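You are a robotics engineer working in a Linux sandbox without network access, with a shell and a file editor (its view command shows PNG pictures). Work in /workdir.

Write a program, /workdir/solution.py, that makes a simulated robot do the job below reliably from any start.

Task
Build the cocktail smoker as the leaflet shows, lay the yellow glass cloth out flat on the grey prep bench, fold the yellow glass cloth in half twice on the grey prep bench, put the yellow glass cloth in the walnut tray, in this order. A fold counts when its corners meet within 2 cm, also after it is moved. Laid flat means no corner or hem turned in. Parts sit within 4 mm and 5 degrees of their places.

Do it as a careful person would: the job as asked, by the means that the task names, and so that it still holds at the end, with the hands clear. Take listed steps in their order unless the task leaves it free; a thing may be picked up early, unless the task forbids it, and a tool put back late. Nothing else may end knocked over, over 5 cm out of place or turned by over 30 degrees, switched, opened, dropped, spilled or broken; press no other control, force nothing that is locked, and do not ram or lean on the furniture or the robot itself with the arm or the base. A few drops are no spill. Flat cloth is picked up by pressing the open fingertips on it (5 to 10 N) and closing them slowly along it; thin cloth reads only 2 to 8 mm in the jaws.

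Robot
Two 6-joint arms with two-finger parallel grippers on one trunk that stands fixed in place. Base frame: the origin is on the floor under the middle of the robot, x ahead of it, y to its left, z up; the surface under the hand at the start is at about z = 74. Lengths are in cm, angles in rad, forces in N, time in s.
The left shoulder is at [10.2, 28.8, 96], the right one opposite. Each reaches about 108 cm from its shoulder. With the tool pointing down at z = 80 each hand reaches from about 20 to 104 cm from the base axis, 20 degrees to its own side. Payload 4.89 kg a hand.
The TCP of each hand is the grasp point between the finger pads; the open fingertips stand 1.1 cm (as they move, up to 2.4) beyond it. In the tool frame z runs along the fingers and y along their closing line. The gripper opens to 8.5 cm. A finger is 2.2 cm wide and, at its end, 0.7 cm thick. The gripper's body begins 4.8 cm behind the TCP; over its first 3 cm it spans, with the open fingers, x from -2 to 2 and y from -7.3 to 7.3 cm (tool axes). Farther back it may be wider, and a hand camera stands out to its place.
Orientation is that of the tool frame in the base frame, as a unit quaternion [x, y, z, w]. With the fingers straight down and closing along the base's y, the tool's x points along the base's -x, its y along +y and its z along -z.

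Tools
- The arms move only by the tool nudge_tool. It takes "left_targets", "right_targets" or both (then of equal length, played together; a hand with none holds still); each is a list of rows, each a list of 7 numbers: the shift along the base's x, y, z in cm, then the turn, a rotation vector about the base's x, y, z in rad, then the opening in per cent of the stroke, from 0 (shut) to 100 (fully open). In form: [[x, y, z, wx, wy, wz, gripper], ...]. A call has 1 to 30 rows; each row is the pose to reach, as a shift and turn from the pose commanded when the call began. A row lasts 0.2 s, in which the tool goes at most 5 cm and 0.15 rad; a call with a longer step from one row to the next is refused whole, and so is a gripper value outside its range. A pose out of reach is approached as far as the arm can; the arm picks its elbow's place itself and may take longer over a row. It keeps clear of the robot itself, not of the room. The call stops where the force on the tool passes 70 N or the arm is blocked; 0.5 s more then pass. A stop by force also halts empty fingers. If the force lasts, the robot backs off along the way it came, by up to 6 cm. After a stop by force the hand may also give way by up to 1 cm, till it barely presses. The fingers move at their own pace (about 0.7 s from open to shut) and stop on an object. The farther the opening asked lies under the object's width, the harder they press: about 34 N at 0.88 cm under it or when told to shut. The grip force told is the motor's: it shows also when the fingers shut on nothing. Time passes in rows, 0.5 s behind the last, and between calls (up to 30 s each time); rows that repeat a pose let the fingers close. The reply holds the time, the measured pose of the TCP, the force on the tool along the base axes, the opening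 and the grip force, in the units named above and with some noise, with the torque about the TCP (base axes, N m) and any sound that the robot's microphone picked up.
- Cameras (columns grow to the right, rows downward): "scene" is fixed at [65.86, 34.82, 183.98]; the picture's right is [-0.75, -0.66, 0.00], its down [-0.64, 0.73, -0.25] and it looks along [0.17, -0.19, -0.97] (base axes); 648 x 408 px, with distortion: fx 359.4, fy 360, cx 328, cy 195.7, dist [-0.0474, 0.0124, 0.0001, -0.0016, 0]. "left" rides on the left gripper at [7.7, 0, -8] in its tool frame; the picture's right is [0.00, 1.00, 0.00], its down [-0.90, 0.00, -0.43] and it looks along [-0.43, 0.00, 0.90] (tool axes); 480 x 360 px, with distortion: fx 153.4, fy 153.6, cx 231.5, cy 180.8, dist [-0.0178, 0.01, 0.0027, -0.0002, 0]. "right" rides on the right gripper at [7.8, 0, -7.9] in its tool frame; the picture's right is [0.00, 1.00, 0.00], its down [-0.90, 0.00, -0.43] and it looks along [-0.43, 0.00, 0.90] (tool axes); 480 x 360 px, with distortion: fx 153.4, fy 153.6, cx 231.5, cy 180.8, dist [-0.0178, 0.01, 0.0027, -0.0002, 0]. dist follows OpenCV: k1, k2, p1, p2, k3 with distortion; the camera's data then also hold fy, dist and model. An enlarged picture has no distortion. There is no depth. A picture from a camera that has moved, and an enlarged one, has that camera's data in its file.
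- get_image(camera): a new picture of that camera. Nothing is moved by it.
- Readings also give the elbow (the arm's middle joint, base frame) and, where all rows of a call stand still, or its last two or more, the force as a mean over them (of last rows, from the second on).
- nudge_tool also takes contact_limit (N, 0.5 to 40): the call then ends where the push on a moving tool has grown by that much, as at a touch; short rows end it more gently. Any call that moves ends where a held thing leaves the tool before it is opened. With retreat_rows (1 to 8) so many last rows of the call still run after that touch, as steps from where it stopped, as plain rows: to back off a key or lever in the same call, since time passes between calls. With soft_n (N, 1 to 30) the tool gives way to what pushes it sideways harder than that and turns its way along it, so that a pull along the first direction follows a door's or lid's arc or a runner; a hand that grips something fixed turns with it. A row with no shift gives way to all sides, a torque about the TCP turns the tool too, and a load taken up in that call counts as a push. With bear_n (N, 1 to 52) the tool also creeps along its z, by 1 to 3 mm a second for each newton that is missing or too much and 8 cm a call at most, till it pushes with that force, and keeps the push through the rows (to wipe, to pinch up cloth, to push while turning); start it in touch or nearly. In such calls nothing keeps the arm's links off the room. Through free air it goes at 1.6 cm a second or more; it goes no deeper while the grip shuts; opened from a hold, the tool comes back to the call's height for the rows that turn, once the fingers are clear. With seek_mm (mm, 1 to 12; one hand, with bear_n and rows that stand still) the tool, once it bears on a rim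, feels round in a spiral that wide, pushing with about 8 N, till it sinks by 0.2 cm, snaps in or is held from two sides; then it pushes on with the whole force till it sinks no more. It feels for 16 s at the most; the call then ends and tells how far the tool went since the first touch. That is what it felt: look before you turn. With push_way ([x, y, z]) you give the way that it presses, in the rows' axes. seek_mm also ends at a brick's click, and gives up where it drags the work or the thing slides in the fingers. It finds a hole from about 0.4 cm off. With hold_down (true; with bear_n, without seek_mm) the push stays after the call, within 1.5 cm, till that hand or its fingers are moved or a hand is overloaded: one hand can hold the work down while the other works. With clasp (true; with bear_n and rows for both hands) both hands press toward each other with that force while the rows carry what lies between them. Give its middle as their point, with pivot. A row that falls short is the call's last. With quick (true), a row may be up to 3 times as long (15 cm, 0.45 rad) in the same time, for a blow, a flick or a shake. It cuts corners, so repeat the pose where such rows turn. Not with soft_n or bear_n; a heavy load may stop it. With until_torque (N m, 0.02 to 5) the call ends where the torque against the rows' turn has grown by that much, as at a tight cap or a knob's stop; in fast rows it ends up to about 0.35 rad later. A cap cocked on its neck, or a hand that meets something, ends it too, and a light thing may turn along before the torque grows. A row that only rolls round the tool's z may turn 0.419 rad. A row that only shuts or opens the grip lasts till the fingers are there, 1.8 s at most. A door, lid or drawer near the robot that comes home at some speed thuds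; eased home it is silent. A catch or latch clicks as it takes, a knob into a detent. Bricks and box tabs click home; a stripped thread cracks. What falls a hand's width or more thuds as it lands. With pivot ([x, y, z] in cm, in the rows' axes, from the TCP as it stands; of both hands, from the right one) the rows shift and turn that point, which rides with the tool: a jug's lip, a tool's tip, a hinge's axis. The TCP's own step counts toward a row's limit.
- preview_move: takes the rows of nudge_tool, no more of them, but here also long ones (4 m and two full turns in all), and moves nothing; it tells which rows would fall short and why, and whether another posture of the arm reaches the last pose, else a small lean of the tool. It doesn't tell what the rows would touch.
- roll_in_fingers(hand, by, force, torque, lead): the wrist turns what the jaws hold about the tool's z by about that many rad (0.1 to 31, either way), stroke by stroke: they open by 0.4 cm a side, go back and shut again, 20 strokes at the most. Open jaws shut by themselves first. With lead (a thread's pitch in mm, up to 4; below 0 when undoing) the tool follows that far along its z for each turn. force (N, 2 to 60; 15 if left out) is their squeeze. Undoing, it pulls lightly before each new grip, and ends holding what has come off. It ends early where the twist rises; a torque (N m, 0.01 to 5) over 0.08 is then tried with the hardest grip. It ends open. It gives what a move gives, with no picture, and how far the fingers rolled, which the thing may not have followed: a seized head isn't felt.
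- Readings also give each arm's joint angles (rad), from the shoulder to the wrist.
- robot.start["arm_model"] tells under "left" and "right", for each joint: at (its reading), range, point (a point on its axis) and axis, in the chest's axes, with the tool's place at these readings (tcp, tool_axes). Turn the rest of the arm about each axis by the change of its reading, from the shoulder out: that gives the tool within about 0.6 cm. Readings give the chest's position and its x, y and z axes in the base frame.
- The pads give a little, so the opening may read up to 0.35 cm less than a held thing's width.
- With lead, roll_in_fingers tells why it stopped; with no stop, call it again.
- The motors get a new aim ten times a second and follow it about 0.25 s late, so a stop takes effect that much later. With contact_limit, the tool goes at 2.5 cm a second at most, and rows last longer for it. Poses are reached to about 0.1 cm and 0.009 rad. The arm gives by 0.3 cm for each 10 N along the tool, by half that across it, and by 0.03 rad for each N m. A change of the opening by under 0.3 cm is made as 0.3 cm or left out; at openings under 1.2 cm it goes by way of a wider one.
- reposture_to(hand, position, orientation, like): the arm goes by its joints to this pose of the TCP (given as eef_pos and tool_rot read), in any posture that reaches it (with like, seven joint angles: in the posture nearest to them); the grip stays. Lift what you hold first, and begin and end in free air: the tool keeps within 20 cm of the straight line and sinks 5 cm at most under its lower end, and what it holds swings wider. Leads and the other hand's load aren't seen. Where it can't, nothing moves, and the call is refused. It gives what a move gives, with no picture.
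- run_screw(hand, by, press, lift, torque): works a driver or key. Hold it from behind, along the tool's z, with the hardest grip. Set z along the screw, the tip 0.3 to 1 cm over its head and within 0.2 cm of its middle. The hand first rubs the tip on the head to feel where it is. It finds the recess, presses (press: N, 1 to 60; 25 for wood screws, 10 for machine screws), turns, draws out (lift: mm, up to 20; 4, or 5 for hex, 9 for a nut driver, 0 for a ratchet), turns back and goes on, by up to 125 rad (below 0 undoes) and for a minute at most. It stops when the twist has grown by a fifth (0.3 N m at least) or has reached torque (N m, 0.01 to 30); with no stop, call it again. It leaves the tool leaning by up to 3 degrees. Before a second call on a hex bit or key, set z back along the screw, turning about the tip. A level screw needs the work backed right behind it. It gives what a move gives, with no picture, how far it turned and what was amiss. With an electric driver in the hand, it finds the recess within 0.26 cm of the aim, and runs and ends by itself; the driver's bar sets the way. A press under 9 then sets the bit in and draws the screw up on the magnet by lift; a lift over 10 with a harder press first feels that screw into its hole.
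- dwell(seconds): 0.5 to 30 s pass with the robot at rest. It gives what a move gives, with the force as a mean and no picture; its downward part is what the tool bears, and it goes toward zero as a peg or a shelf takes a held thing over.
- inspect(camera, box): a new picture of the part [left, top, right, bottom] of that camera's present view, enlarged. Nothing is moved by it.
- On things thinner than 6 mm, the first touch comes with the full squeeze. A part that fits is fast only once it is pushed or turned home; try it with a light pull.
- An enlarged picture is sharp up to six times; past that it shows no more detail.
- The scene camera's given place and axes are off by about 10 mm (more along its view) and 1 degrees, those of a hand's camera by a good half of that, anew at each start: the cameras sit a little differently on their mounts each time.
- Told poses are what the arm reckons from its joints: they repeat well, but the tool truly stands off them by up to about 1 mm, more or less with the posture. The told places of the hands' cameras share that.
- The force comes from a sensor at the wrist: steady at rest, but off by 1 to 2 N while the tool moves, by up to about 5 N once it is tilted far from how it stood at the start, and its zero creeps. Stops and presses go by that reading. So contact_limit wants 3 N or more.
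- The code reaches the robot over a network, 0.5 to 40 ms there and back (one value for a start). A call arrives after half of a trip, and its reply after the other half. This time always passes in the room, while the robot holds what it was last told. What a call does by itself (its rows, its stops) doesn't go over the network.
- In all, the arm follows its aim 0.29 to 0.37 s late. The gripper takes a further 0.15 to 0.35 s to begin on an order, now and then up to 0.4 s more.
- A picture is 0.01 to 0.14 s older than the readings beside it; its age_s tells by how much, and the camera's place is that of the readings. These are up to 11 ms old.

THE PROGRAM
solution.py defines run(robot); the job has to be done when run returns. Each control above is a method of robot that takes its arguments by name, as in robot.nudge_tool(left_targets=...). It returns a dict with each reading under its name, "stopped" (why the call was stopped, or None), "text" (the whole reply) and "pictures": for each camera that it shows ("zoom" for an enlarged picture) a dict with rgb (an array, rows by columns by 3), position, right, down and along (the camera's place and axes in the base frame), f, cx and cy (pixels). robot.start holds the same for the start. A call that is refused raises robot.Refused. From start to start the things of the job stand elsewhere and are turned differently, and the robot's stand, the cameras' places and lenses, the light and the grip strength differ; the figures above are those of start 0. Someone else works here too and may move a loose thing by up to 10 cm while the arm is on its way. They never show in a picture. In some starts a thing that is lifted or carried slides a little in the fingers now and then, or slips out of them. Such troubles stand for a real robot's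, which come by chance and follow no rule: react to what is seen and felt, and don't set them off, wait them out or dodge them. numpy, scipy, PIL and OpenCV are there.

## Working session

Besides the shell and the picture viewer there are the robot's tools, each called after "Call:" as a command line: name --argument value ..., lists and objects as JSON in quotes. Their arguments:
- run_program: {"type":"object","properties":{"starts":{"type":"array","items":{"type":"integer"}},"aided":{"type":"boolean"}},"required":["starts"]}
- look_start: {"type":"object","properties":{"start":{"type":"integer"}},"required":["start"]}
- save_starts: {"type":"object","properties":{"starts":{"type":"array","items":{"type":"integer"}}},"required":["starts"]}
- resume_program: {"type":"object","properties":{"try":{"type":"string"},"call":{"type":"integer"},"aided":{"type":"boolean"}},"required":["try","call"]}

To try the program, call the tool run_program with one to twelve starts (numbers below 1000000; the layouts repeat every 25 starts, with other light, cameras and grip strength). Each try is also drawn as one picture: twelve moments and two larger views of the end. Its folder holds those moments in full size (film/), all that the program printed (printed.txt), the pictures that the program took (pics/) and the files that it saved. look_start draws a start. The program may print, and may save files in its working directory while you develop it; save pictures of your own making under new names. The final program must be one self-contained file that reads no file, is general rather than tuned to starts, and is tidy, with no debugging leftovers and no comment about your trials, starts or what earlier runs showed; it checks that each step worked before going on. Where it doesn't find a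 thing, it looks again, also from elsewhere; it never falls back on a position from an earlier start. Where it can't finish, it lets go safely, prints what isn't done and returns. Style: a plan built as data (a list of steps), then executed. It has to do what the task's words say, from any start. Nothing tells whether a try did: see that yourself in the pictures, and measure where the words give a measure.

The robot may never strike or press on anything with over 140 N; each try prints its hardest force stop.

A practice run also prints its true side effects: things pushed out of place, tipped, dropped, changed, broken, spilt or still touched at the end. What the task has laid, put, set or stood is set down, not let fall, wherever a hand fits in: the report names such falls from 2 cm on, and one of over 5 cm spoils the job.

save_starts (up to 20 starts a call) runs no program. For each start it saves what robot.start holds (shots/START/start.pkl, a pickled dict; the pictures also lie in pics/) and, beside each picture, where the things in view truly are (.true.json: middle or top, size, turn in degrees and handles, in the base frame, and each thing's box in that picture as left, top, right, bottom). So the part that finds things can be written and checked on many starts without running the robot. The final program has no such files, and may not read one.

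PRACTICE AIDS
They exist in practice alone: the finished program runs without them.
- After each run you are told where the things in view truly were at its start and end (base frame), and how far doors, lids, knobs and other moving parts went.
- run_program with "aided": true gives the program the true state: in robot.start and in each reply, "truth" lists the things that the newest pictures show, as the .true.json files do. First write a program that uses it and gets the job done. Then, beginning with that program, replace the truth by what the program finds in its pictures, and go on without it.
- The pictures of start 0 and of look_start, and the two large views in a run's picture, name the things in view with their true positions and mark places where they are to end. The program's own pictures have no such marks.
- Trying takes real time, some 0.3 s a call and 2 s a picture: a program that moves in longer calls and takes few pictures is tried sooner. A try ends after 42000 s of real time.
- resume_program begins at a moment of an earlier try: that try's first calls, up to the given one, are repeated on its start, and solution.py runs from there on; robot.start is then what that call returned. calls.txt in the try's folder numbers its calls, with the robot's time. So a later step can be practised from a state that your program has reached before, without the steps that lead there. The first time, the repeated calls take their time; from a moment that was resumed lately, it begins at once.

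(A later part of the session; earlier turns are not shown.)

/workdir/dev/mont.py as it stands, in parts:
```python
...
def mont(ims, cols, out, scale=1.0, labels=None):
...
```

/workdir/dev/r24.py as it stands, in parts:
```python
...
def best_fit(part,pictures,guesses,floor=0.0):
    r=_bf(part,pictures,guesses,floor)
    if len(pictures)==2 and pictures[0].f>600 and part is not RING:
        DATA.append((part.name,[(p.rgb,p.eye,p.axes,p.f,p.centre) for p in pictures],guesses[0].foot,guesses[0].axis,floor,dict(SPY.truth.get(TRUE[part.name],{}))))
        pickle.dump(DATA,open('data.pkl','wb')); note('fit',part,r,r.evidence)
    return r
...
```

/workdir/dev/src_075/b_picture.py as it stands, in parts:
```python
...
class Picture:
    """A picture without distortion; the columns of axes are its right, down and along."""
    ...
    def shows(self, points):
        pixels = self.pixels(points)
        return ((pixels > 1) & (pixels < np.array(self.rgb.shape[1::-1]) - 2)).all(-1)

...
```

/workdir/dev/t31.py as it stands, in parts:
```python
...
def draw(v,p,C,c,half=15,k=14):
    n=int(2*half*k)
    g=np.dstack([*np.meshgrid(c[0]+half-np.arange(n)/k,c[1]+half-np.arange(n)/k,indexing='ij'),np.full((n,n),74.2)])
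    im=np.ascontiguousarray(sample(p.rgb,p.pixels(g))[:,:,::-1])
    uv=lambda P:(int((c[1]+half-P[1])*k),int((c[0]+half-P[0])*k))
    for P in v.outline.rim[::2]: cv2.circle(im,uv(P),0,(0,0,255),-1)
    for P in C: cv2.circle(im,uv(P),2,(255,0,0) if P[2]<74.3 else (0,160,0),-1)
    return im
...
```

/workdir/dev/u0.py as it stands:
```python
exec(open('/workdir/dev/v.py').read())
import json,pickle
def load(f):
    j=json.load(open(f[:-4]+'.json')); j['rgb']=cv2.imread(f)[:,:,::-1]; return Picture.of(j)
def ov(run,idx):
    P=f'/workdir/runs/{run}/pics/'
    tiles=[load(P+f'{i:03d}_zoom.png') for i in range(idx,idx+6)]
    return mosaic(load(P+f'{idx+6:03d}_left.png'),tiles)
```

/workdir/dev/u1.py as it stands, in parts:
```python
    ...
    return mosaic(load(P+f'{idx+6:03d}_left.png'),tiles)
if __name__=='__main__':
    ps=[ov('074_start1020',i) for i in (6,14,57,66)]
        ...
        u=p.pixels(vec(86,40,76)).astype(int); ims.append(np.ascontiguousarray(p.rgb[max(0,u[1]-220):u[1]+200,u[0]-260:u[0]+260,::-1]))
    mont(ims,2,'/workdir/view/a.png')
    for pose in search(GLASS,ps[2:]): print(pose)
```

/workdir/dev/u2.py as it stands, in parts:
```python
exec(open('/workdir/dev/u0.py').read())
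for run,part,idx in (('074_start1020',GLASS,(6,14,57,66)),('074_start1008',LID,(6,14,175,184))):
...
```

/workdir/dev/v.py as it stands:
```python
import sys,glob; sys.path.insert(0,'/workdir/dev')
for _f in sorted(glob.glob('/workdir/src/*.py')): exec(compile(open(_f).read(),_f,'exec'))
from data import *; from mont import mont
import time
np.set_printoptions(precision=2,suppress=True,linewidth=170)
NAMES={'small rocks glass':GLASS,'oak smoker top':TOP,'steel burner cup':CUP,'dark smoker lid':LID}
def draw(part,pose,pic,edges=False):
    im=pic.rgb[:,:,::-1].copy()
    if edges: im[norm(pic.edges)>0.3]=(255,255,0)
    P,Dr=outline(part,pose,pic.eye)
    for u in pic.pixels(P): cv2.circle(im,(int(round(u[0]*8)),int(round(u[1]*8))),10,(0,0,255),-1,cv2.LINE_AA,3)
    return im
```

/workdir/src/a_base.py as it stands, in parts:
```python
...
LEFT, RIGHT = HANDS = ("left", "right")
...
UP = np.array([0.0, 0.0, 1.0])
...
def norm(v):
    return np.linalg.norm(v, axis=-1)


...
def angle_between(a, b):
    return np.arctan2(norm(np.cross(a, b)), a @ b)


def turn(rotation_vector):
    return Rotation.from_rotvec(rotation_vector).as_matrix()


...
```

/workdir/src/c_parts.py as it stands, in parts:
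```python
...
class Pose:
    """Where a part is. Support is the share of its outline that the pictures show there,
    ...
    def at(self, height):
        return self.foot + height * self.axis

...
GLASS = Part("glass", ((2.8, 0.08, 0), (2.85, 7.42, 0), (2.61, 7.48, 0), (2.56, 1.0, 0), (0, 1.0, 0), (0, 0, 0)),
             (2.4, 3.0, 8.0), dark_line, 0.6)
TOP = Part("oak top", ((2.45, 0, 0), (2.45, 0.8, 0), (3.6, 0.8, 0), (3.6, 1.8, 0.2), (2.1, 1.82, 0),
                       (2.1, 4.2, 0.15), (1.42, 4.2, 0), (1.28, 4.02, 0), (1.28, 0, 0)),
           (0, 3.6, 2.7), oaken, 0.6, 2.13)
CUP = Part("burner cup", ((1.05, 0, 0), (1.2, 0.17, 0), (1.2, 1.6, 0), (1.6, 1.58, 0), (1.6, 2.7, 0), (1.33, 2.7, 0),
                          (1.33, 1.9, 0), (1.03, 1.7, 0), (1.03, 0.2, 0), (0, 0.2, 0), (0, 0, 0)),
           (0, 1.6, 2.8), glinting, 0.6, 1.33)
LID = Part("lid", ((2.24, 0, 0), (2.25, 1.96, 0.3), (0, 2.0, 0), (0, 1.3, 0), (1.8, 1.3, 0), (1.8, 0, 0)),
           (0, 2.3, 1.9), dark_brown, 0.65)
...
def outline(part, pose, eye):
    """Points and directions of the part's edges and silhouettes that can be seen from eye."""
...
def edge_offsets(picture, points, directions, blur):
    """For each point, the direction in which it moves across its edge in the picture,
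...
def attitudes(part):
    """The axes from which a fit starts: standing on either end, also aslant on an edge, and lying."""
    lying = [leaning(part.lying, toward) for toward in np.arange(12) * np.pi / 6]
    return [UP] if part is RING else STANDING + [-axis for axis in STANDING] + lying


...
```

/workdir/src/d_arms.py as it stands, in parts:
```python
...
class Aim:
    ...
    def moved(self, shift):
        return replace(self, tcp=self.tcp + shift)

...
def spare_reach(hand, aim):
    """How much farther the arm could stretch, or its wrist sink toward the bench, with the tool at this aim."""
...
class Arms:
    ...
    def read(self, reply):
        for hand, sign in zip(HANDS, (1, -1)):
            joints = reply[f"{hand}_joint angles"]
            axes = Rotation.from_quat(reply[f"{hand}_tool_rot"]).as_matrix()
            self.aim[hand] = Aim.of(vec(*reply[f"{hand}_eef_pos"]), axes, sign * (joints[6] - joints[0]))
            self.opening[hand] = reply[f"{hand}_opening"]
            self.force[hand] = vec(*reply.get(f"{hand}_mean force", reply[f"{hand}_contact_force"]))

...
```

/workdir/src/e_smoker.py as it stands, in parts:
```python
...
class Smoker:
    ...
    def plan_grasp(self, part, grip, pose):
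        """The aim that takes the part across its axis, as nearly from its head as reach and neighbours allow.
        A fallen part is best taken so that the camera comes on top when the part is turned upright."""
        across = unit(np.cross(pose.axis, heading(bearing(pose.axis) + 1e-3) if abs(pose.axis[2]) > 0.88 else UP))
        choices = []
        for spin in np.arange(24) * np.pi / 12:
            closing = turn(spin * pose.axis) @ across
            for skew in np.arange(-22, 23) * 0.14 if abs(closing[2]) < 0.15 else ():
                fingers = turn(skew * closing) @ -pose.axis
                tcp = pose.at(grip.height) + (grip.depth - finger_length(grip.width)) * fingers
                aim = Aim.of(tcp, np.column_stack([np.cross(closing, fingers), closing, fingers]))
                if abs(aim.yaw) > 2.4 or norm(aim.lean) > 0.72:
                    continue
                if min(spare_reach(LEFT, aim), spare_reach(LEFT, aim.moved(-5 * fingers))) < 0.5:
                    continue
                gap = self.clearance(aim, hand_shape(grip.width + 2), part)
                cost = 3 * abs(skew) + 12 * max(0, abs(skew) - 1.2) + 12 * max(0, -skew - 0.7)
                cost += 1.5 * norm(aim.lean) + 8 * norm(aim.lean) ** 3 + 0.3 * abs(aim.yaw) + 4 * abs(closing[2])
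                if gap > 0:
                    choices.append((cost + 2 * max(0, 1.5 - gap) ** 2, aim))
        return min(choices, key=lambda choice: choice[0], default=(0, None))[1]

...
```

Call:
run_program --starts '[0,1,2,3]' --aided true

```text
start 0: the program ran to its end; ended at 566 s after 323 calls; force stops 0; side effects: none; picture: runs/076_start0/film.png
truly, at the start (base frame, cm): serving slate middle [67.6, 31.7, 75.1], turned -116.0 degrees; small rocks glass middle [90.2, 48.8, 77.8], turned -44.0 degrees; oak smoker top middle [93.7, 28.8, 77.0], turned -179.0 degrees; steel burner cup middle [84.3, 37.9, 76.2], turned -179.0 degrees; dark smoker lid middle [83.4, 31.5, 75.9], turned 87.0 degrees; yellow glass cloth middle [81.9, -1.3, 76.0], its own corners [[84.1, -10.0, 74.1], [72.7, -2.2, 74.4], [70.1, -5.6, 74.4], [95.0, 2.1, 74.1]], 34% lying open; grey prep bench top [96.8, 2.3, 74.0], turned -90.0 degrees; cloth tray top [75.5, -36.6, 74.6], turned -86.0 degrees; walnut tray middle [75.5, -36.6, 75.3], turned -86.0 degrees; smoker board middle [89.4, 33.5, 74.4], turned -89.0 degrees
truly, at the end (base frame, cm): serving slate middle [67.6, 31.7, 75.1], turned -116.0 degrees; oak smoker top middle [67.7, 31.7, 84.2], turned -179.0 degrees; steel burner cup middle [67.7, 31.8, 86.0], turned -102.0 degrees; dark smoker lid middle [75.4, 52.1, 75.0], turned -161.0 degrees; yellow glass cloth middle [81.9, -1.3, 76.0], its own corners [[84.1, -10.0, 74.1], [72.7, -2.2, 74.4], [70.1, -5.6, 74.4], [95.0, 2.1, 74.1]], 34% lying open; grey prep bench top [96.8, 2.3, 74.0], turned -90.0 degrees; cloth tray top [75.5, -36.6, 74.6], turned -86.0 degrees; smoker board middle [89.4, 33.5, 74.4], turned -89.0 degrees; walnut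 tray middle [75.5, -36.6, 75.3], turned -86.0 degrees; smoker leaflet middle [122.8, 24.7, 87.3], turned -94.0 degrees; small white bowl middle [65.3, -62.2, 75.4], turned 180.0 degrees
TROUBLE Trouble("the lid doesn't sit on the burner cup")

start 1: the program ran to its end; ended at 490 s after 289 calls; force stops 0; side effects: none; picture: runs/076_start1/film.png
truly, at the start (base frame, cm): serving slate middle [66.4, 44.3, 75.1], turned 167.0 degrees; small rocks glass middle [85.7, 58.8, 77.8], turned 95.0 degrees; oak smoker top middle [90.9, 35.4, 77.0], turned -159.0 degrees; steel burner cup middle [80.4, 49.0, 76.2], turned -144.0 degrees; dark smoker lid middle [80.7, 42.1, 75.9], turned 68.0 degrees; yellow glass cloth middle [81.9, 8.7, 76.0], its own corners [[84.1, 0.0, 74.1], [72.7, 7.8, 74.4], [70.1, 4.4, 74.4], [95.0, 12.1, 74.1]], 34% lying open; grey prep bench top [96.8, 12.3, 74.0], turned -90.0 degrees; cloth tray top [76.2, -19.1, 74.6], turned -80.0 degrees; walnut tray middle [76.2, -19.1, 75.3], turned -80.0 degrees
truly, at the end (base frame, cm): serving slate middle [66.4, 44.3, 75.1], turned 167.0 degrees; small rocks glass middle [66.4, 44.2, 79.2], turned 95.0 degrees; oak smoker top middle [66.5, 44.2, 84.2], turned -160.0 degrees; steel burner cup middle [66.5, 44.3, 86.1], turned -143.0 degrees; dark smoker lid middle [66.5, 44.3, 87.3], turned 48.0 degrees; yellow glass cloth middle [81.9, 8.7, 76.0], its own corners [[84.1, 0.0, 74.1], [72.7, 7.8, 74.4], [70.1, 4.4, 74.4], [95.0, 12.1, 74.1]], 34% lying open; grey prep bench top [96.8, 12.3, 74.0], turned -90.0 degrees; cloth tray top [76.2, -19.1, 74.6], turned -80.0 degrees; small white bowl middle [65.3, -52.2, 75.4], turned 180.0 degrees; smoker board middle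 [86.8, 44.8, 74.4], turned -90.0 degrees; walnut tray middle [76.2, -19.1, 75.3], turned -80.0 degrees; cedar block middle [78.3, -59.2, 78.9], turned -90.0 degrees

start 2: the program ran to its end; ended at 440 s after 249 calls; force stops 0; side effects: none; picture: runs/076_start2/film.png
truly, at the start (base frame, cm): serving slate middle [64.6, 37.2, 75.1], turned -105.0 degrees; small rocks glass middle [96.2, 48.8, 78.3], turned -103.0 degrees; oak smoker top middle [88.6, 38.9, 77.0], turned 175.0 degrees; steel burner cup middle [81.3, 53.7, 76.2], turned 76.0 degrees; dark smoker lid middle [80.4, 35.3, 75.9], turned -79.0 degrees; yellow glass cloth middle [81.9, 8.7, 76.0], its own corners [[84.1, 0.0, 74.1], [72.7, 7.8, 74.4], [70.1, 4.4, 74.4], [95.0, 12.1, 74.1]], 34% lying open; grey prep bench top [96.8, 12.3, 74.0], turned -90.0 degrees; cloth tray top [79.3, -30.8, 74.6], turned -90.0 degrees; smoker board middle [84.8, 44.1, 74.4], turned -95.0 degrees; walnut tray middle [79.3, -30.8, 75.3], turned -90.0 degrees
truly, at the end (base frame, cm): serving slate middle [64.6, 37.2, 75.1], turned -105.0 degrees; small rocks glass middle [64.6, 37.2, 79.2], turned -104.0 degrees; oak smoker top middle [64.6, 37.1, 84.2], turned 174.0 degrees; steel burner cup middle [64.7, 37.1, 86.1], turned 76.0 degrees; dark smoker lid middle [64.7, 37.2, 87.3], turned -168.0 degrees; yellow glass cloth middle [81.9, 8.7, 76.0], its own corners [[84.1, 0.0, 74.1], [72.7, 7.8, 74.4], [70.1, 4.4, 74.4], [95.0, 12.1, 74.1]], 34% lying open; grey prep bench top [96.8, 12.3, 74.0], turned -90.0 degrees; cloth tray top [79.3, -30.8, 74.6], turned -90.0 degrees; small white bowl middle [65.3, -52.2, 75.4], turned 180.0 degrees; smoker board middle [84.8,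 44.1, 74.4], turned -95.0 degrees; walnut tray middle [79.3, -30.8, 75.3], turned -90.0 degrees; cedar block middle [78.3, -59.2, 78.9], turned -90.0 degrees

start 3: the program ran to its end; ended at 414 s after 232 calls; force stops 0; side effects: none; picture: runs/076_start3/film.png
truly, at the start (base frame, cm): serving slate middle [65.5, 27.3, 75.1], turned -97.0 degrees; small rocks glass middle [96.6, 39.6, 78.4], turned 5.0 degrees; oak smoker top middle [95.0, 26.7, 77.0], turned -162.0 degrees; steel burner cup middle [81.0, 44.5, 75.4], turned -129.0 degrees; dark smoker lid middle [82.3, 34.0, 75.9], turned -13.0 degrees; yellow glass cloth middle [81.9, -1.2, 76.0], its own corners [[84.1, -10.0, 74.1], [72.7, -2.1, 74.4], [70.1, -5.6, 74.4], [95.0, 2.2, 74.1]], 34% lying open; grey prep bench top [96.8, 2.3, 74.0], turned -90.0 degrees; cloth tray top [77.9, -37.1, 74.6], turned -88.0 degrees; smoker board middle [87.0, 33.0, 74.4], turned -83.0 degrees
truly, at the end (base frame, cm): serving slate middle [65.5, 27.3, 75.1], turned -97.0 degrees; small rocks glass middle [65.5, 27.3, 79.2], turned 6.0 degrees; oak smoker top middle [65.5, 27.2, 84.2], turned -161.0 degrees; steel burner cup middle [65.6, 27.2, 86.1], turned 135.0 degrees; dark smoker lid middle [65.6, 27.2, 87.3], turned -12.0 degrees; yellow glass cloth middle [81.9, -1.2, 76.0], its own corners [[84.1, -10.0, 74.1], [72.7, -2.1, 74.4], [70.1, -5.6, 74.4], [95.0, 2.2, 74.1]], 34% lying open; grey prep bench top [96.8, 2.3, 74.0], turned -90.0 degrees; cloth tray top [77.9, -37.1, 74.6], turned -88.0 degrees; walnut tray middle [77.9, -37.1, 75.3], turned -88.0 degrees; smoker board middle [87.0, 32.9, 74.4], turned -83.0 degrees; small white bowl middle [65.3, -62.2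, 75.4], turned 180.0 degrees
```

```bash
cd /workdir; cut -c1-150 runs/076_start0/log.txt | head -150
```

```text
[  48 #10] fit     glass        [90.14 48.78 77.69] t0 s0.88 err [-0.06 -0.02 -0.11] tilt 0 251.67
[  48 #10] plan_grasp (array([90.1, 48.8, 77.5]), 0.0, 0.0)
[  54 #12] stays glass True
[  57 #13] feel 0.06
[  57 #13] stays glass True
[  64 #17] pick False 8.53
[  70 #19] fit     glass        [90.26 48.84 77.66] t0 s0.88 err [-0.04 -0.06 -0.14] tilt 0 249.33
[  70 #19] plan_grasp (array([90.3, 48.8, 77.5]), 0.0, 0.0)
[  76 #21] stays glass True
[  79 #22] feel 0.01
[  79 #22] stays glass True
[  86 #26] pick False 8.47
[  92 #28] fit     glass        [90.34 48.91 77.64] t0 s0.88 err [-0.06  0.01 -0.16] tilt 0 247.86
[  92 #28] plan_grasp (array([90.3, 48.9, 77.5]), 0.0, 0.0)
[  98 #30] stays glass True
[ 101 #31] feel 0.04
[ 101 #31] stays glass True
[ 107 #35] pick False 8.47
[ 107 #35] TOPPLE FAILED AttributeError("'NoneType' object has no attribute 'axis'")
[ 114 #37] fit     glass        [90.46 48.91 77.69] t0 s0.88 err [-0.04  0.01 -0.11] tilt 0 246.96
[ 114 #37] plan_grasp (array([90.5, 48.9, 79.6]), 0.0, 0.0)
[ 119 #39] stays glass True
[ 122 #40] feel 0.08
[ 122 #40] stays glass True
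[ 126 #42] pick True 5.67
[ 126 #42] plan_setting (array([67.6, 31.7, 81. ]), -0.0, 0.0)
[ 129 #43] stays slate's ring True
[ 135 #46] feel 0.41
[ 147 #52] fit     glass        [67.57 31.71 79.16] t0 s0.91 err [-0.13  0.01 -0.04] tilt 0 267.05
[ 147 #52] ADDED glass
[ 155 #54] fit     oak top      [93.62 28.78 76.89] t0 s0.82 err [-0.08 -0.02 -0.11] tilt 0 330.57
[ 155 #54] plan_grasp (array([93.6, 28.8, 79.2]), 0.0, 0.0)
[ 162 #56] stays oak top True
[ 164 #57] feel 0.05
[ 164 #57] stays oak top True
[ 167 #59] pick True 4.2
[ 167 #59] plan_setting (array([67.6, 31.7, 86.5]), 0.0, -0.0)
[ 171 #60] stays glass True
[ 177 #63] feel 0.32
[ 190 #69] ADDED oak top
[ 198 #71] fit     burner cup   [84.23 37.9  76.21] t0 s0.83 err [-0.07 -0.    0.01] tilt 0 167.68
[ 198 #71] plan_grasp (array([84.2, 37.9, 75.2]), 0.52, 0.0)
[ 204 #73] stays burner cup True
[ 206 #74] feel 1.69
[ 210 #77] pick False 8.47
[ 216 #79] fit     burner cup   [84.24 37.91 76.21] t0 s0.84 err [-0.06  0.01  0.01] tilt 0 172.89
[ 216 #79] plan_grasp (array([83.5, 38.7, 78.5]), -0.78, -0.62)
[ 222 #81] stays burner cup True
[ 225 #82] feel 0.04
[ 225 #82] stays burner cup True
[ 228 #84] pick True 3.08
[ 228 #84] plan_setting (array([71.8, 52. , 76.7]), 1.57, 0.95)
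[ 238 #87] feel 0.29
[ 248 #91] TOPPLED burner cup [71.8, 49.3, 75.5] 74 -12.0
[ 254 #93] fit     burner cup   [84.22 37.89 76.22] t76 s0.00 err [ 12.42 -11.41   0.72] tilt 74 -194.0
[ 292 #97] fit     burner cup   [71.72 49.24 75.47] t74 s0.72 err [-0.08 -0.06 -0.03] tilt 74 93.01
[ 292 #97] plan_grasp (array([71.7, 50.3, 77.1]), -1.52, -0.18)
[ 300 #99] stays burner cup True
[ 303 #100] feel 0.05
[ 303 #100] stays burner cup True
[ 306 #102] pick True 3.08
[ 306 #102] plan_setting (array([66.5, 31. , 87.4]), -2.57, 1.12)
[ 316 #106] feel 1.21
[ 331 #112] fit     burner cup   [67.59 31.78 86.07] t0 s0.78 err [-0.11 -0.02  0.07] tilt 0 123.71
[ 331 #112] ADDED burner cup
[ 339 #114] fit     lid          [83.37 31.49 75.86] t1 s0.90 err [-0.13 -0.01 -0.04] tilt 0 127.33
[ 339 #114] plan_grasp (array([82.5, 32. , 77.4]), -0.52, -0.62)
[ 345 #116] stays lid True
[ 348 #117] feel 0.06
[ 348 #117] stays lid True
[ 351 #119] pick True 4.47
[ 351 #119] plan_setting (array([75.2, 53.7, 77.2]), 1.57, 0.95)
[ 361 #122] feel 0.36
[ 373 #127] fit     lid          [74.67 52.05 76.24] t90 s0.74 err [-0.13 -0.05 -0.06] tilt 90 99.7
[ 373 #127] plan_grasp (array([74.7, 51. , 77.7]), 1.58, -0.45)
[ 382 #129] stays lid True
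[ 385 #130] feel 0.06
[ 385 #130] stays lid True
[ 388 #132] pick True 4.45
[ 388 #132] plan_setting (array([74.5, 53.4, 76.1]), 2.1, 1.12)
[ 397 #134] feel 0.27
[ 407 #138] TOPPLED lid [75.4, 52.1, 75.0] 180 -161.0
[ 414 #140] fit     lid          [81.33 31.69 75.34] t82 s0.68 err [  5.93 -20.41   0.34] tilt 180 85.92
[ 414 #140] plan_grasp (array([82.1, 31.7, 76.5]), 0.02, 0.45)
[ 420 #142] stays lid False
[ 424 #145] pick False 8.53
[ 432 #148] fit     lid          [81.44 31.36 74.65] t77 s0.68 err [  6.04 -20.74  -0.35] tilt 180 86.0
[ 432 #148] plan_grasp (array([82.1, 31.4, 75.9]), 0.02, 0.37)
[ 438 #150] stays lid False
[ 441 #153] pick False 8.53
[ 449 #156] fit     lid          [81.52 30.97 74.37] t77 s0.68 err [  6.12 -21.13  -0.63] tilt 180 86.0
[ 449 #156] plan_grasp (array([82.2, 31. , 75.6]), 0.02, 0.37)
[ 455 #158] stays lid False
[ 459 #161] pick False 8.53
[ 467 #164] fit     lid          [81.54 32.02 74.22] t78 s0.68 err [  6.14 -20.08  -0.78] tilt 180 86.0
[ 467 #164] plan_grasp (array([82.2, 32. , 75.5]), 0.02, 0.37)
[ 472 #166] stays lid False
[ 476 #169] pick False 8.53
[ 484 #172] fit     lid          [81.55 31.84 74.09] t78 s0.68 err [  6.15 -20.26  -0.91] tilt 180 86.0
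[ 484 #172] plan_grasp (array([82.2, 31.8, 75.3]), 0.02, 0.38)
[ 490 #174] stays lid False
[ 494 #177] pick False 8.53
[ 502 #180] fit     lid          [81.45 31.85 74.53] t78 s0.68 err [  6.05 -20.25  -0.47] tilt 180 86.0
[ 502 #180] plan_grasp (array([82.1, 31.9, 75.8]), 0.02, 0.38)
[ 508 #182] stays lid False
[ 511 #185] pick False 8.53
[ 519 #188] fit     lid          [81.43 31.86 74.57] t77 s0.68 err [  6.03 -20.24  -0.43] tilt 180 86.0
[ 519 #188] plan_grasp (array([82.1, 31.9, 75.8]), 0.02, 0.37)
[ 525 #190] stays lid False
[ 529 #193] pick False 8.53
[ 537 #196] fit     lid          [81.4  31.84 74.79] t77 s0.68 err [  6.   -20.26  -0.21] tilt 180 86.0
[ 537 #196] plan_grasp (array([82.1, 31.9, 76. ]), 0.02, 0.37)
[ 543 #198] stays lid False
[ 547 #201] pick False 8.53
[ 555 #204] fit     lid          [81.48 31.99 74.48] t77 s0.68 err [  6.08 -20.11  -0.52] tilt 180 86.04
[ 555 #204] plan_grasp (array([82.1, 32. , 75.7]), 0.02, 0.37)
[ 561 #206] stays lid False
[ 565 #209] pick False 8.53
[ 566 #210] Traceback (most recent call last):
  File "solution.py", line 1693, in run
    sm.add(f); log('ADDED',f.part.name)
    ~~~~~~^^^
  File "solution.py", line 898, in add
    raise Trouble(f"the {part.name} doesn't sit on the {fitting.base.name}")
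<run_path>.Trouble: the lid doesn't sit on the burner cup
```

```bash
cd /workdir; for s in 1 2 3; do echo == $s; grep -v -E "stays .* True" runs/076_start$s/log.txt | cut -c1-130 | awk '/TOPPLED/{f=1} /ADDED/{print; f=0} f||/FAILED|STOP|SOUND|SMOKER/' ; done
```

```text
== 1
[  63 #15] TOPPLE FAILED AttributeError("'NoneType' object has no attribute 'lean'")
[ 111 #37] ADDED glass
[ 153 #54] ADDED oak top
[ 214 #78] TOPPLE FAILED AttributeError("'NoneType' object has no attribute 'axis'")
[ 253 #95] ADDED burner cup
[ 290 #108] TOPPLED lid [70.7, 64.4, 76.3] 90 63.0
[ 296 #110] fit     lid          [78.62 42.22 76.2 ] t82 s0.67 err [  7.92 -22.18  -0.1 ] tilt 90 78.7
[ 296 #110] plan_grasp (array([79.5, 42.2, 77.3]), -0.03, 0.59)
[ 302 #112] stays lid False
[ 306 #115] pick False 8.53
[ 314 #118] fit     lid          [78.48 43.2  75.89] t77 s0.65 err [  7.78 -21.2   -0.41] tilt 90 71.42
[ 314 #118] plan_grasp (array([79.3, 43.2, 77. ]), 0.0, 0.51)
[ 320 #120] stays lid False
[ 324 #123] pick False 8.53
[ 332 #126] fit     lid          [78.48 43.2  75.89] t77 s0.65 err [  7.78 -21.2   -0.41] tilt 90 72.17
[ 332 #126] plan_grasp (array([79.3, 43.2, 77.1]), 0.0, 0.5)
[ 338 #128] stays lid False
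[ 342 #131] pick False 8.53
[ 350 #134] fit     lid          [78.49 43.18 75.83] t77 s0.67 err [  7.79 -21.22  -0.47] tilt 90 78.42
[ 350 #134] plan_grasp (array([79.3, 43.2, 77. ]), 0.0, 0.5)
[ 356 #136] stays lid False
[ 360 #139] pick False 8.53
[ 368 #142] fit     lid          [78.54 43.35 75.55] t77 s0.66 err [  7.84 -21.05  -0.75] tilt 90 73.87
[ 368 #142] plan_grasp (array([79.4, 43.3, 76.7]), 0.01, 0.5)
[ 374 #144] stays lid False
[ 379 #147] pick False 8.53
[ 387 #150] fit     lid          [78.61 43.48 75.28] t77 s0.65 err [  7.91 -20.92  -1.02] tilt 90 71.01
[ 387 #150] plan_grasp (array([79.4, 43.5, 76.4]), 0.0, 0.5)
[ 393 #152] stays lid False
[ 397 #155] pick False 8.53
[ 405 #158] fit     lid          [78.7  43.61 74.9 ] t77 s0.67 err [  8.   -20.79  -1.4 ] tilt 90 79.07
[ 405 #158] plan_grasp (array([79.5, 43.6, 76.1]), 0.0, 0.51)
[ 411 #160] stays lid False
[ 415 #163] pick False 8.53
[ 423 #166] fit     lid          [78.7  43.63 74.95] t77 s0.65 err [  8.   -20.77  -1.35] tilt 90 69.99
[ 453 #170] fit     lid          [70.76 64.49 76.35] t91 s0.75 err [0.06 0.09 0.05] tilt 90 118.61
[ 453 #170] plan_grasp (array([71.6, 64.1, 77.4]), -0.47, 0.6)
[ 462 #173] feel 0.03
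[ 465 #175] pick True 4.45
[ 465 #175] plan_setting (array([65.4, 44.2, 88.3]), 0.05, -0.98)
[ 476 #179] feel 0.35
[ 489 #185] fit     lid          [66.57 44.3  87.4 ] t3 s0.82 err [0.07 0.   0.1 ] tilt 0 65.01
[ 489 #185] ADDED lid
[ 489 #185] SMOKER [ 0.  -0.1  4.1]/0 [ 0.1 -0.1  9.1]/0 [ 0.1  0.  11. ]/0 [ 0.1  0.  12.2]/0
== 2
[  82 #25] ADDED glass
[ 140 #49] TOPPLE FAILED AttributeError("'NoneType' object has no attribute 'axis'")
[ 180 #66] ADDED oak top
[ 223 #83] ADDED burner cup
[ 327 #112] TOPPLED lid [73.5, 62.8, 75.0] 180 129.0
[ 334 #114] fit     lid          [78.62 35.48 77.1 ] t78 s0.43 err [  5.12 -27.32   2.1 ] tilt 180 -28.17
[ 366 #118] fit     lid          [73.51 62.79 75.13] t179 s0.82 err [ 0.01 -0.01  0.13] tilt 180 177.32
[ 366 #118] plan_grasp (array([72.5, 62.9, 76.8]), -0.07, -0.61)
[ 375 #121] feel 0.04
[ 378 #123] pick True 4.45
[ 378 #123] plan_setting (array([72.2, 66.2, 77.2]), 1.5, 0.95)
[ 387 #125] feel 0.4
[ 400 #131] fit     lid          [72.09 64.48 76.31] t90 s0.69 err [ 0.09 -0.02  0.01] tilt 90 79.72
[ 400 #131] plan_grasp (array([72. , 63.7, 77.5]), 1.49, -0.45)
[ 411 #134] feel 0.06
[ 414 #136] pick True 4.45
[ 414 #136] plan_setting (array([63.7, 37.9, 88.2]), 2.54, 1.12)
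[ 425 #140] feel 0.36
[ 439 #146] fit     lid          [64.72 37.2  87.4 ] t2 s0.82 err [ 0.02 -0.    0.1 ] tilt 0 66.42
[ 439 #146] ADDED lid
[ 439 #146] SMOKER [0.  0.  4.1]/0 [ 0.  -0.1  9.1]/0 [ 0.1 -0.1 11. ]/0 [ 0.1  0.  12.2]/0
== 3
[  80 #25] ADDED glass
[ 176 #52] TOPPLE FAILED AttributeError("'NoneType' object has no attribute 'axis'")
[ 216 #69] ADDED oak top
[ 288 #85] TOPPLED burner cup [74.8, 54.7, 75.5] 74 27.0
[ 294 #87] fit     burner cup   [81.47 43.4  75.46] t69 s0.28 err [  6.67 -11.3   -0.04] tilt 74 -99.3
[ 333 #91] fit     burner cup   [74.78 54.52 75.53] t74 s0.68 err [-0.02 -0.18  0.03] tilt 74 82.93
[ 333 #91] plan_grasp (array([74.2, 53.7, 77.1]), 1.0, -0.18)
[ 344 #94] feel 0.08
[ 346 #96] pick True 3.13
[ 346 #96] plan_setting (array([64.4, 27.8, 87.5]), 2.57, 1.12)
[ 358 #100] feel 1.14
[ 372 #106] fit     burner cup   [65.57 27.11 86.09] t0 s0.76 err [-0.03 -0.09 -0.01] tilt 0 118.49
[ 372 #106] ADDED burner cup
[ 412 #123] ADDED lid
[ 412 #123] SMOKER [0.  0.  4.1]/0 [ 0.  -0.1  9.1]/0 [ 0.1 -0.1 11. ]/0 [ 0.1 -0.1 12.2]/0
```

```bash
cd /workdir; python3 - <<'E'
def sub(f,a,b,n=1):
    s=open(f).read(); assert s.count(a)>=1,(f,a); open(f,'w').write(s.replace(a,b,n))
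E='src/e_smoker.py'
sub(E,'''                fingers = turn(skew * closing) @ -pose.axis
''','''                fingers = turn(skew * closing) @ -pose.axis
                if angle_between(fingers, -UP) > 0.72:
                    continue
''')
sub(E,'''                if abs(aim.yaw) > 2.4 or norm(aim.lean) > 0.72:
                    continue
                if min(spare_reach(LEFT, aim), spare_reach(LEFT, aim.moved(-5 * fingers))) < 0.5:
''','''                if abs(aim.yaw) > 2.4 or min(spare_reach(LEFT, aim), spare_reach(LEFT, aim.moved(-5 * fingers))) < 0.5:
''')
E
cat > dev/u3.py <<'E'
exec(open('/workdir/dev/u0.py').read())
PARTS={p.name:p for p in(GLASS,TOP,CUP,LID)}
def cases(pat):
    for f in sorted(glob.glob(f'/workdir/runs/{pat}/data.pkl')):
        for k,(n,ps,foot,axis,floor,t) in enumerate(pickle.load(open(f,'rb'))):
            yield f.split('/')[-2]+f':{k}',PARTS[n],[Picture(*p) for p in ps],Pose(foot,axis),floor,t
def weakest(part,pics,pose,floor):
    A,W=[],[]
    for p in pics:
        P,D=outline(part,pose,p.eye); s=p.shows(P)&(P[:,2]>floor)
        if s.sum()<5: return 0
        a,o,w=edge_offsets(p,P[s],D[s],0.03); A.append(a); W.append(w)
    A,W=np.vstack(A),np.concatenate(W)
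    return np.linalg.eigvals(np.linalg.solve(A.T@A+5*np.eye(3),A.T*W@A+5*W.mean()*np.eye(3))).real.min()
if __name__=='__main__':
  ims=[];L=[]
  for name,part,pics,g,floor,t in cases(sys.argv[1]):
    m=g.at(part.height/2)
    pose=best_fit(part,pics,[Pose(m-a*part.height/2,a) for a in [g.axis]+attitudes(part)],floor)
    err=norm(pose.at(part.height/2)-t['centre'])
    ok=err<0.8
    if len(sys.argv)>2 and ok and t['tilt']<5 and pose.tilt<0.1 and sys.argv[2]=='odd': continue
    print(name,part.name,'OK ' if ok else 'BAD',f"tilt {np.degrees(pose.tilt):.0f}/{t['tilt']} s{pose.support:.2f} e{pose.evidence:.0f} w{weakest(part,pics,pose,floor):.2f} err {err:.2f}")
    if ok and t['tilt']>20: ims+=[draw(part,pose,p,True) for p in pics]; L+=[name]*2
  if ims: mont(ims[:20],4,'/workdir/view/a.png',0.7,L)
E
python3 dev/u3.py '076*'
```

```text
076_start0:0 glass OK  tilt 0/0 s0.88 e252 w0.85 err 0.12
076_start0:1 glass OK  tilt 0/0 s0.88 e249 w0.84 err 0.16
076_start0:2 glass OK  tilt 0/0 s0.88 e248 w0.84 err 0.17
076_start0:3 glass OK  tilt 0/0 s0.88 e247 w0.83 err 0.12
076_start0:4 glass OK  tilt 0/0 s0.91 e267 w0.89 err 0.14
076_start0:5 oak top OK  tilt 0/0 s0.82 e331 w0.77 err 0.14
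076_start0:6 burner cup OK  tilt 0/0 s0.83 e168 w0.81 err 0.07
076_start0:7 burner cup OK  tilt 0/0 s0.84 e173 w0.82 err 0.06
076_start0:8 burner cup BAD tilt 76/74 s0.00 e-194 w0.00 err 16.88
076_start0:9 burner cup OK  tilt 74/74 s0.72 e93 w0.67 err 0.10
076_start0:10 burner cup OK  tilt 0/0 s0.78 e124 w0.71 err 0.14
076_start0:11 lid OK  tilt 1/0 s0.90 e127 w0.86 err 0.13
076_start0:12 lid OK  tilt 90/90 s0.74 e100 w0.66 err 0.15
076_start0:13 lid BAD tilt 82/180 s0.68 e86 w0.11 err 21.25
076_start0:14 lid BAD tilt 77/180 s0.68 e86 w0.11 err 21.61
076_start0:15 lid BAD tilt 77/180 s0.68 e86 w0.11 err 22.01
076_start0:16 lid BAD tilt 78/180 s0.68 e86 w0.11 err 21.01
076_start0:17 lid BAD tilt 78/180 s0.68 e86 w0.11 err 21.20
076_start0:18 lid BAD tilt 78/180 s0.68 e86 w0.11 err 21.14
076_start0:19 lid BAD tilt 77/180 s0.68 e86 w0.11 err 21.12
076_start0:20 lid BAD tilt 77/180 s0.68 e86 w0.11 err 21.13
076_start0:21 lid BAD tilt 77/180 s0.68 e86 w0.11 err 21.02
076_start1:0 glass OK  tilt 0/0 s0.83 e215 w0.79 err 0.10
076_start1:1 glass OK  tilt 0/0 s0.84 e224 w0.81 err 0.06
076_start1:2 glass OK  tilt 0/0 s0.91 e271 w0.90 err 0.03
076_start1:3 oak top OK  tilt 0/0 s0.81 e311 w0.77 err 0.09
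076_start1:4 oak top OK  tilt 0/0 s0.85 e340 w0.81 err 0.09
076_start1:5 burner cup OK  tilt 0/0 s0.82 e162 w0.80 err 0.09
076_start1:6 burner cup OK  tilt 0/0 s0.82 e162 w0.80 err 0.15
076_start1:7 burner cup OK  tilt 0/0 s0.82 e162 w0.80 err 0.13
076_start1:8 burner cup OK  tilt 0/0 s0.82 e165 w0.80 err 0.15
076_start1:9 burner cup OK  tilt 0/0 s0.76 e116 w0.71 err 0.08
076_start1:10 lid OK  tilt 1/0 s0.84 e108 w0.81 err 0.09
076_start1:11 lid BAD tilt 82/90 s0.67 e79 w0.10 err 23.55
076_start1:12 lid BAD tilt 77/90 s0.65 e71 w0.10 err 22.59
076_start1:13 lid BAD tilt 77/90 s0.65 e72 w0.10 err 22.58
076_start1:14 lid BAD tilt 77/90 s0.67 e78 w0.10 err 22.61
076_start1:15 lid BAD tilt 77/90 s0.66 e74 w0.10 err 22.48
076_start1:16 lid BAD tilt 77/90 s0.65 e71 w0.10 err 22.39
076_start1:17 lid BAD tilt 77/90 s0.67 e79 w0.10 err 22.32
076_start1:18 lid BAD tilt 77/90 s0.65 e70 w0.10 err 22.30
076_start1:19 lid OK  tilt 91/90 s0.75 e119 w0.70 err 0.12
076_start1:20 lid OK  tilt 3/0 s0.82 e65 w0.77 err 0.12
076_start2:0 glass OK  tilt 14/14 s0.87 e233 w0.83 err 0.15
076_start2:1 glass OK  tilt 0/0 s0.92 e275 w0.90 err 0.10
076_start2:2 oak top OK  tilt 0/0 s0.85 e353 w0.81 err 0.05
076_start2:3 oak top OK  tilt 0/0 s0.84 e348 w0.81 err 0.04
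076_start2:4 oak top OK  tilt 0/0 s0.83 e338 w0.80 err 0.09
076_start2:5 oak top OK  tilt 0/0 s0.84 e342 w0.80 err 0.08
076_start2:6 oak top OK  tilt 0/0 s0.83 e326 w0.82 err 0.08
076_start2:7 burner cup OK  tilt 0/0 s0.84 e172 w0.82 err 0.16
076_start2:8 burner cup OK  tilt 0/0 s0.75 e112 w0.68 err 0.15
076_start2:9 lid OK  tilt 1/0 s0.86 e114 w0.83 err 0.14
076_start2:10 lid BAD tilt 82/90 s0.19 e-129 w0.02 err 2.48
076_start2:11 lid OK  tilt 90/90 s0.70 e83 w0.61 err 0.14
076_start2:12 lid BAD tilt 78/180 s0.43 e-28 w0.04 err 27.88
076_start2:13 lid OK  tilt 179/180 s0.82 e177 w0.80 err 0.13
076_start2:14 lid OK  tilt 90/90 s0.69 e80 w0.59 err 0.10
076_start2:15 lid OK  tilt 2/0 s0.82 e66 w0.80 err 0.11
076_start3:0 glass OK  tilt 19/20 s0.89 e240 w0.86 err 0.17
076_start3:1 glass OK  tilt 0/0 s0.91 e274 w0.90 err 0.15
076_start3:2 oak top OK  tilt 0/0 s0.81 e315 w0.76 err 0.13
076_start3:3 oak top BAD tilt 87/0 s0.15 e-346 w0.09 err 8.01
076_start3:4 oak top OK  tilt 0/0 s0.82 e328 w0.79 err 0.10
076_start3:5 oak top OK  tilt 0/0 s0.85 e352 w0.82 err 0.20
076_start3:6 oak top OK  tilt 0/0 s0.82 e323 w0.79 err 0.11
076_start3:7 oak top OK  tilt 0/0 s0.85 e338 w0.84 err 0.08
076_start3:8 burner cup OK  tilt 76/76 s0.75 e119 w0.66 err 0.16
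076_start3:9 burner cup BAD tilt 69/74 s0.28 e-99 w0.03 err 13.12
076_start3:10 burner cup OK  tilt 74/74 s0.68 e83 w0.65 err 0.18
076_start3:11 burner cup OK  tilt 0/0 s0.76 e118 w0.70 err 0.09
076_start3:12 lid OK  tilt 1/0 s0.89 e125 w0.88 err 0.09
076_start3:13 lid OK  tilt 2/0 s0.88 e77 w0.82 err 0.07
```

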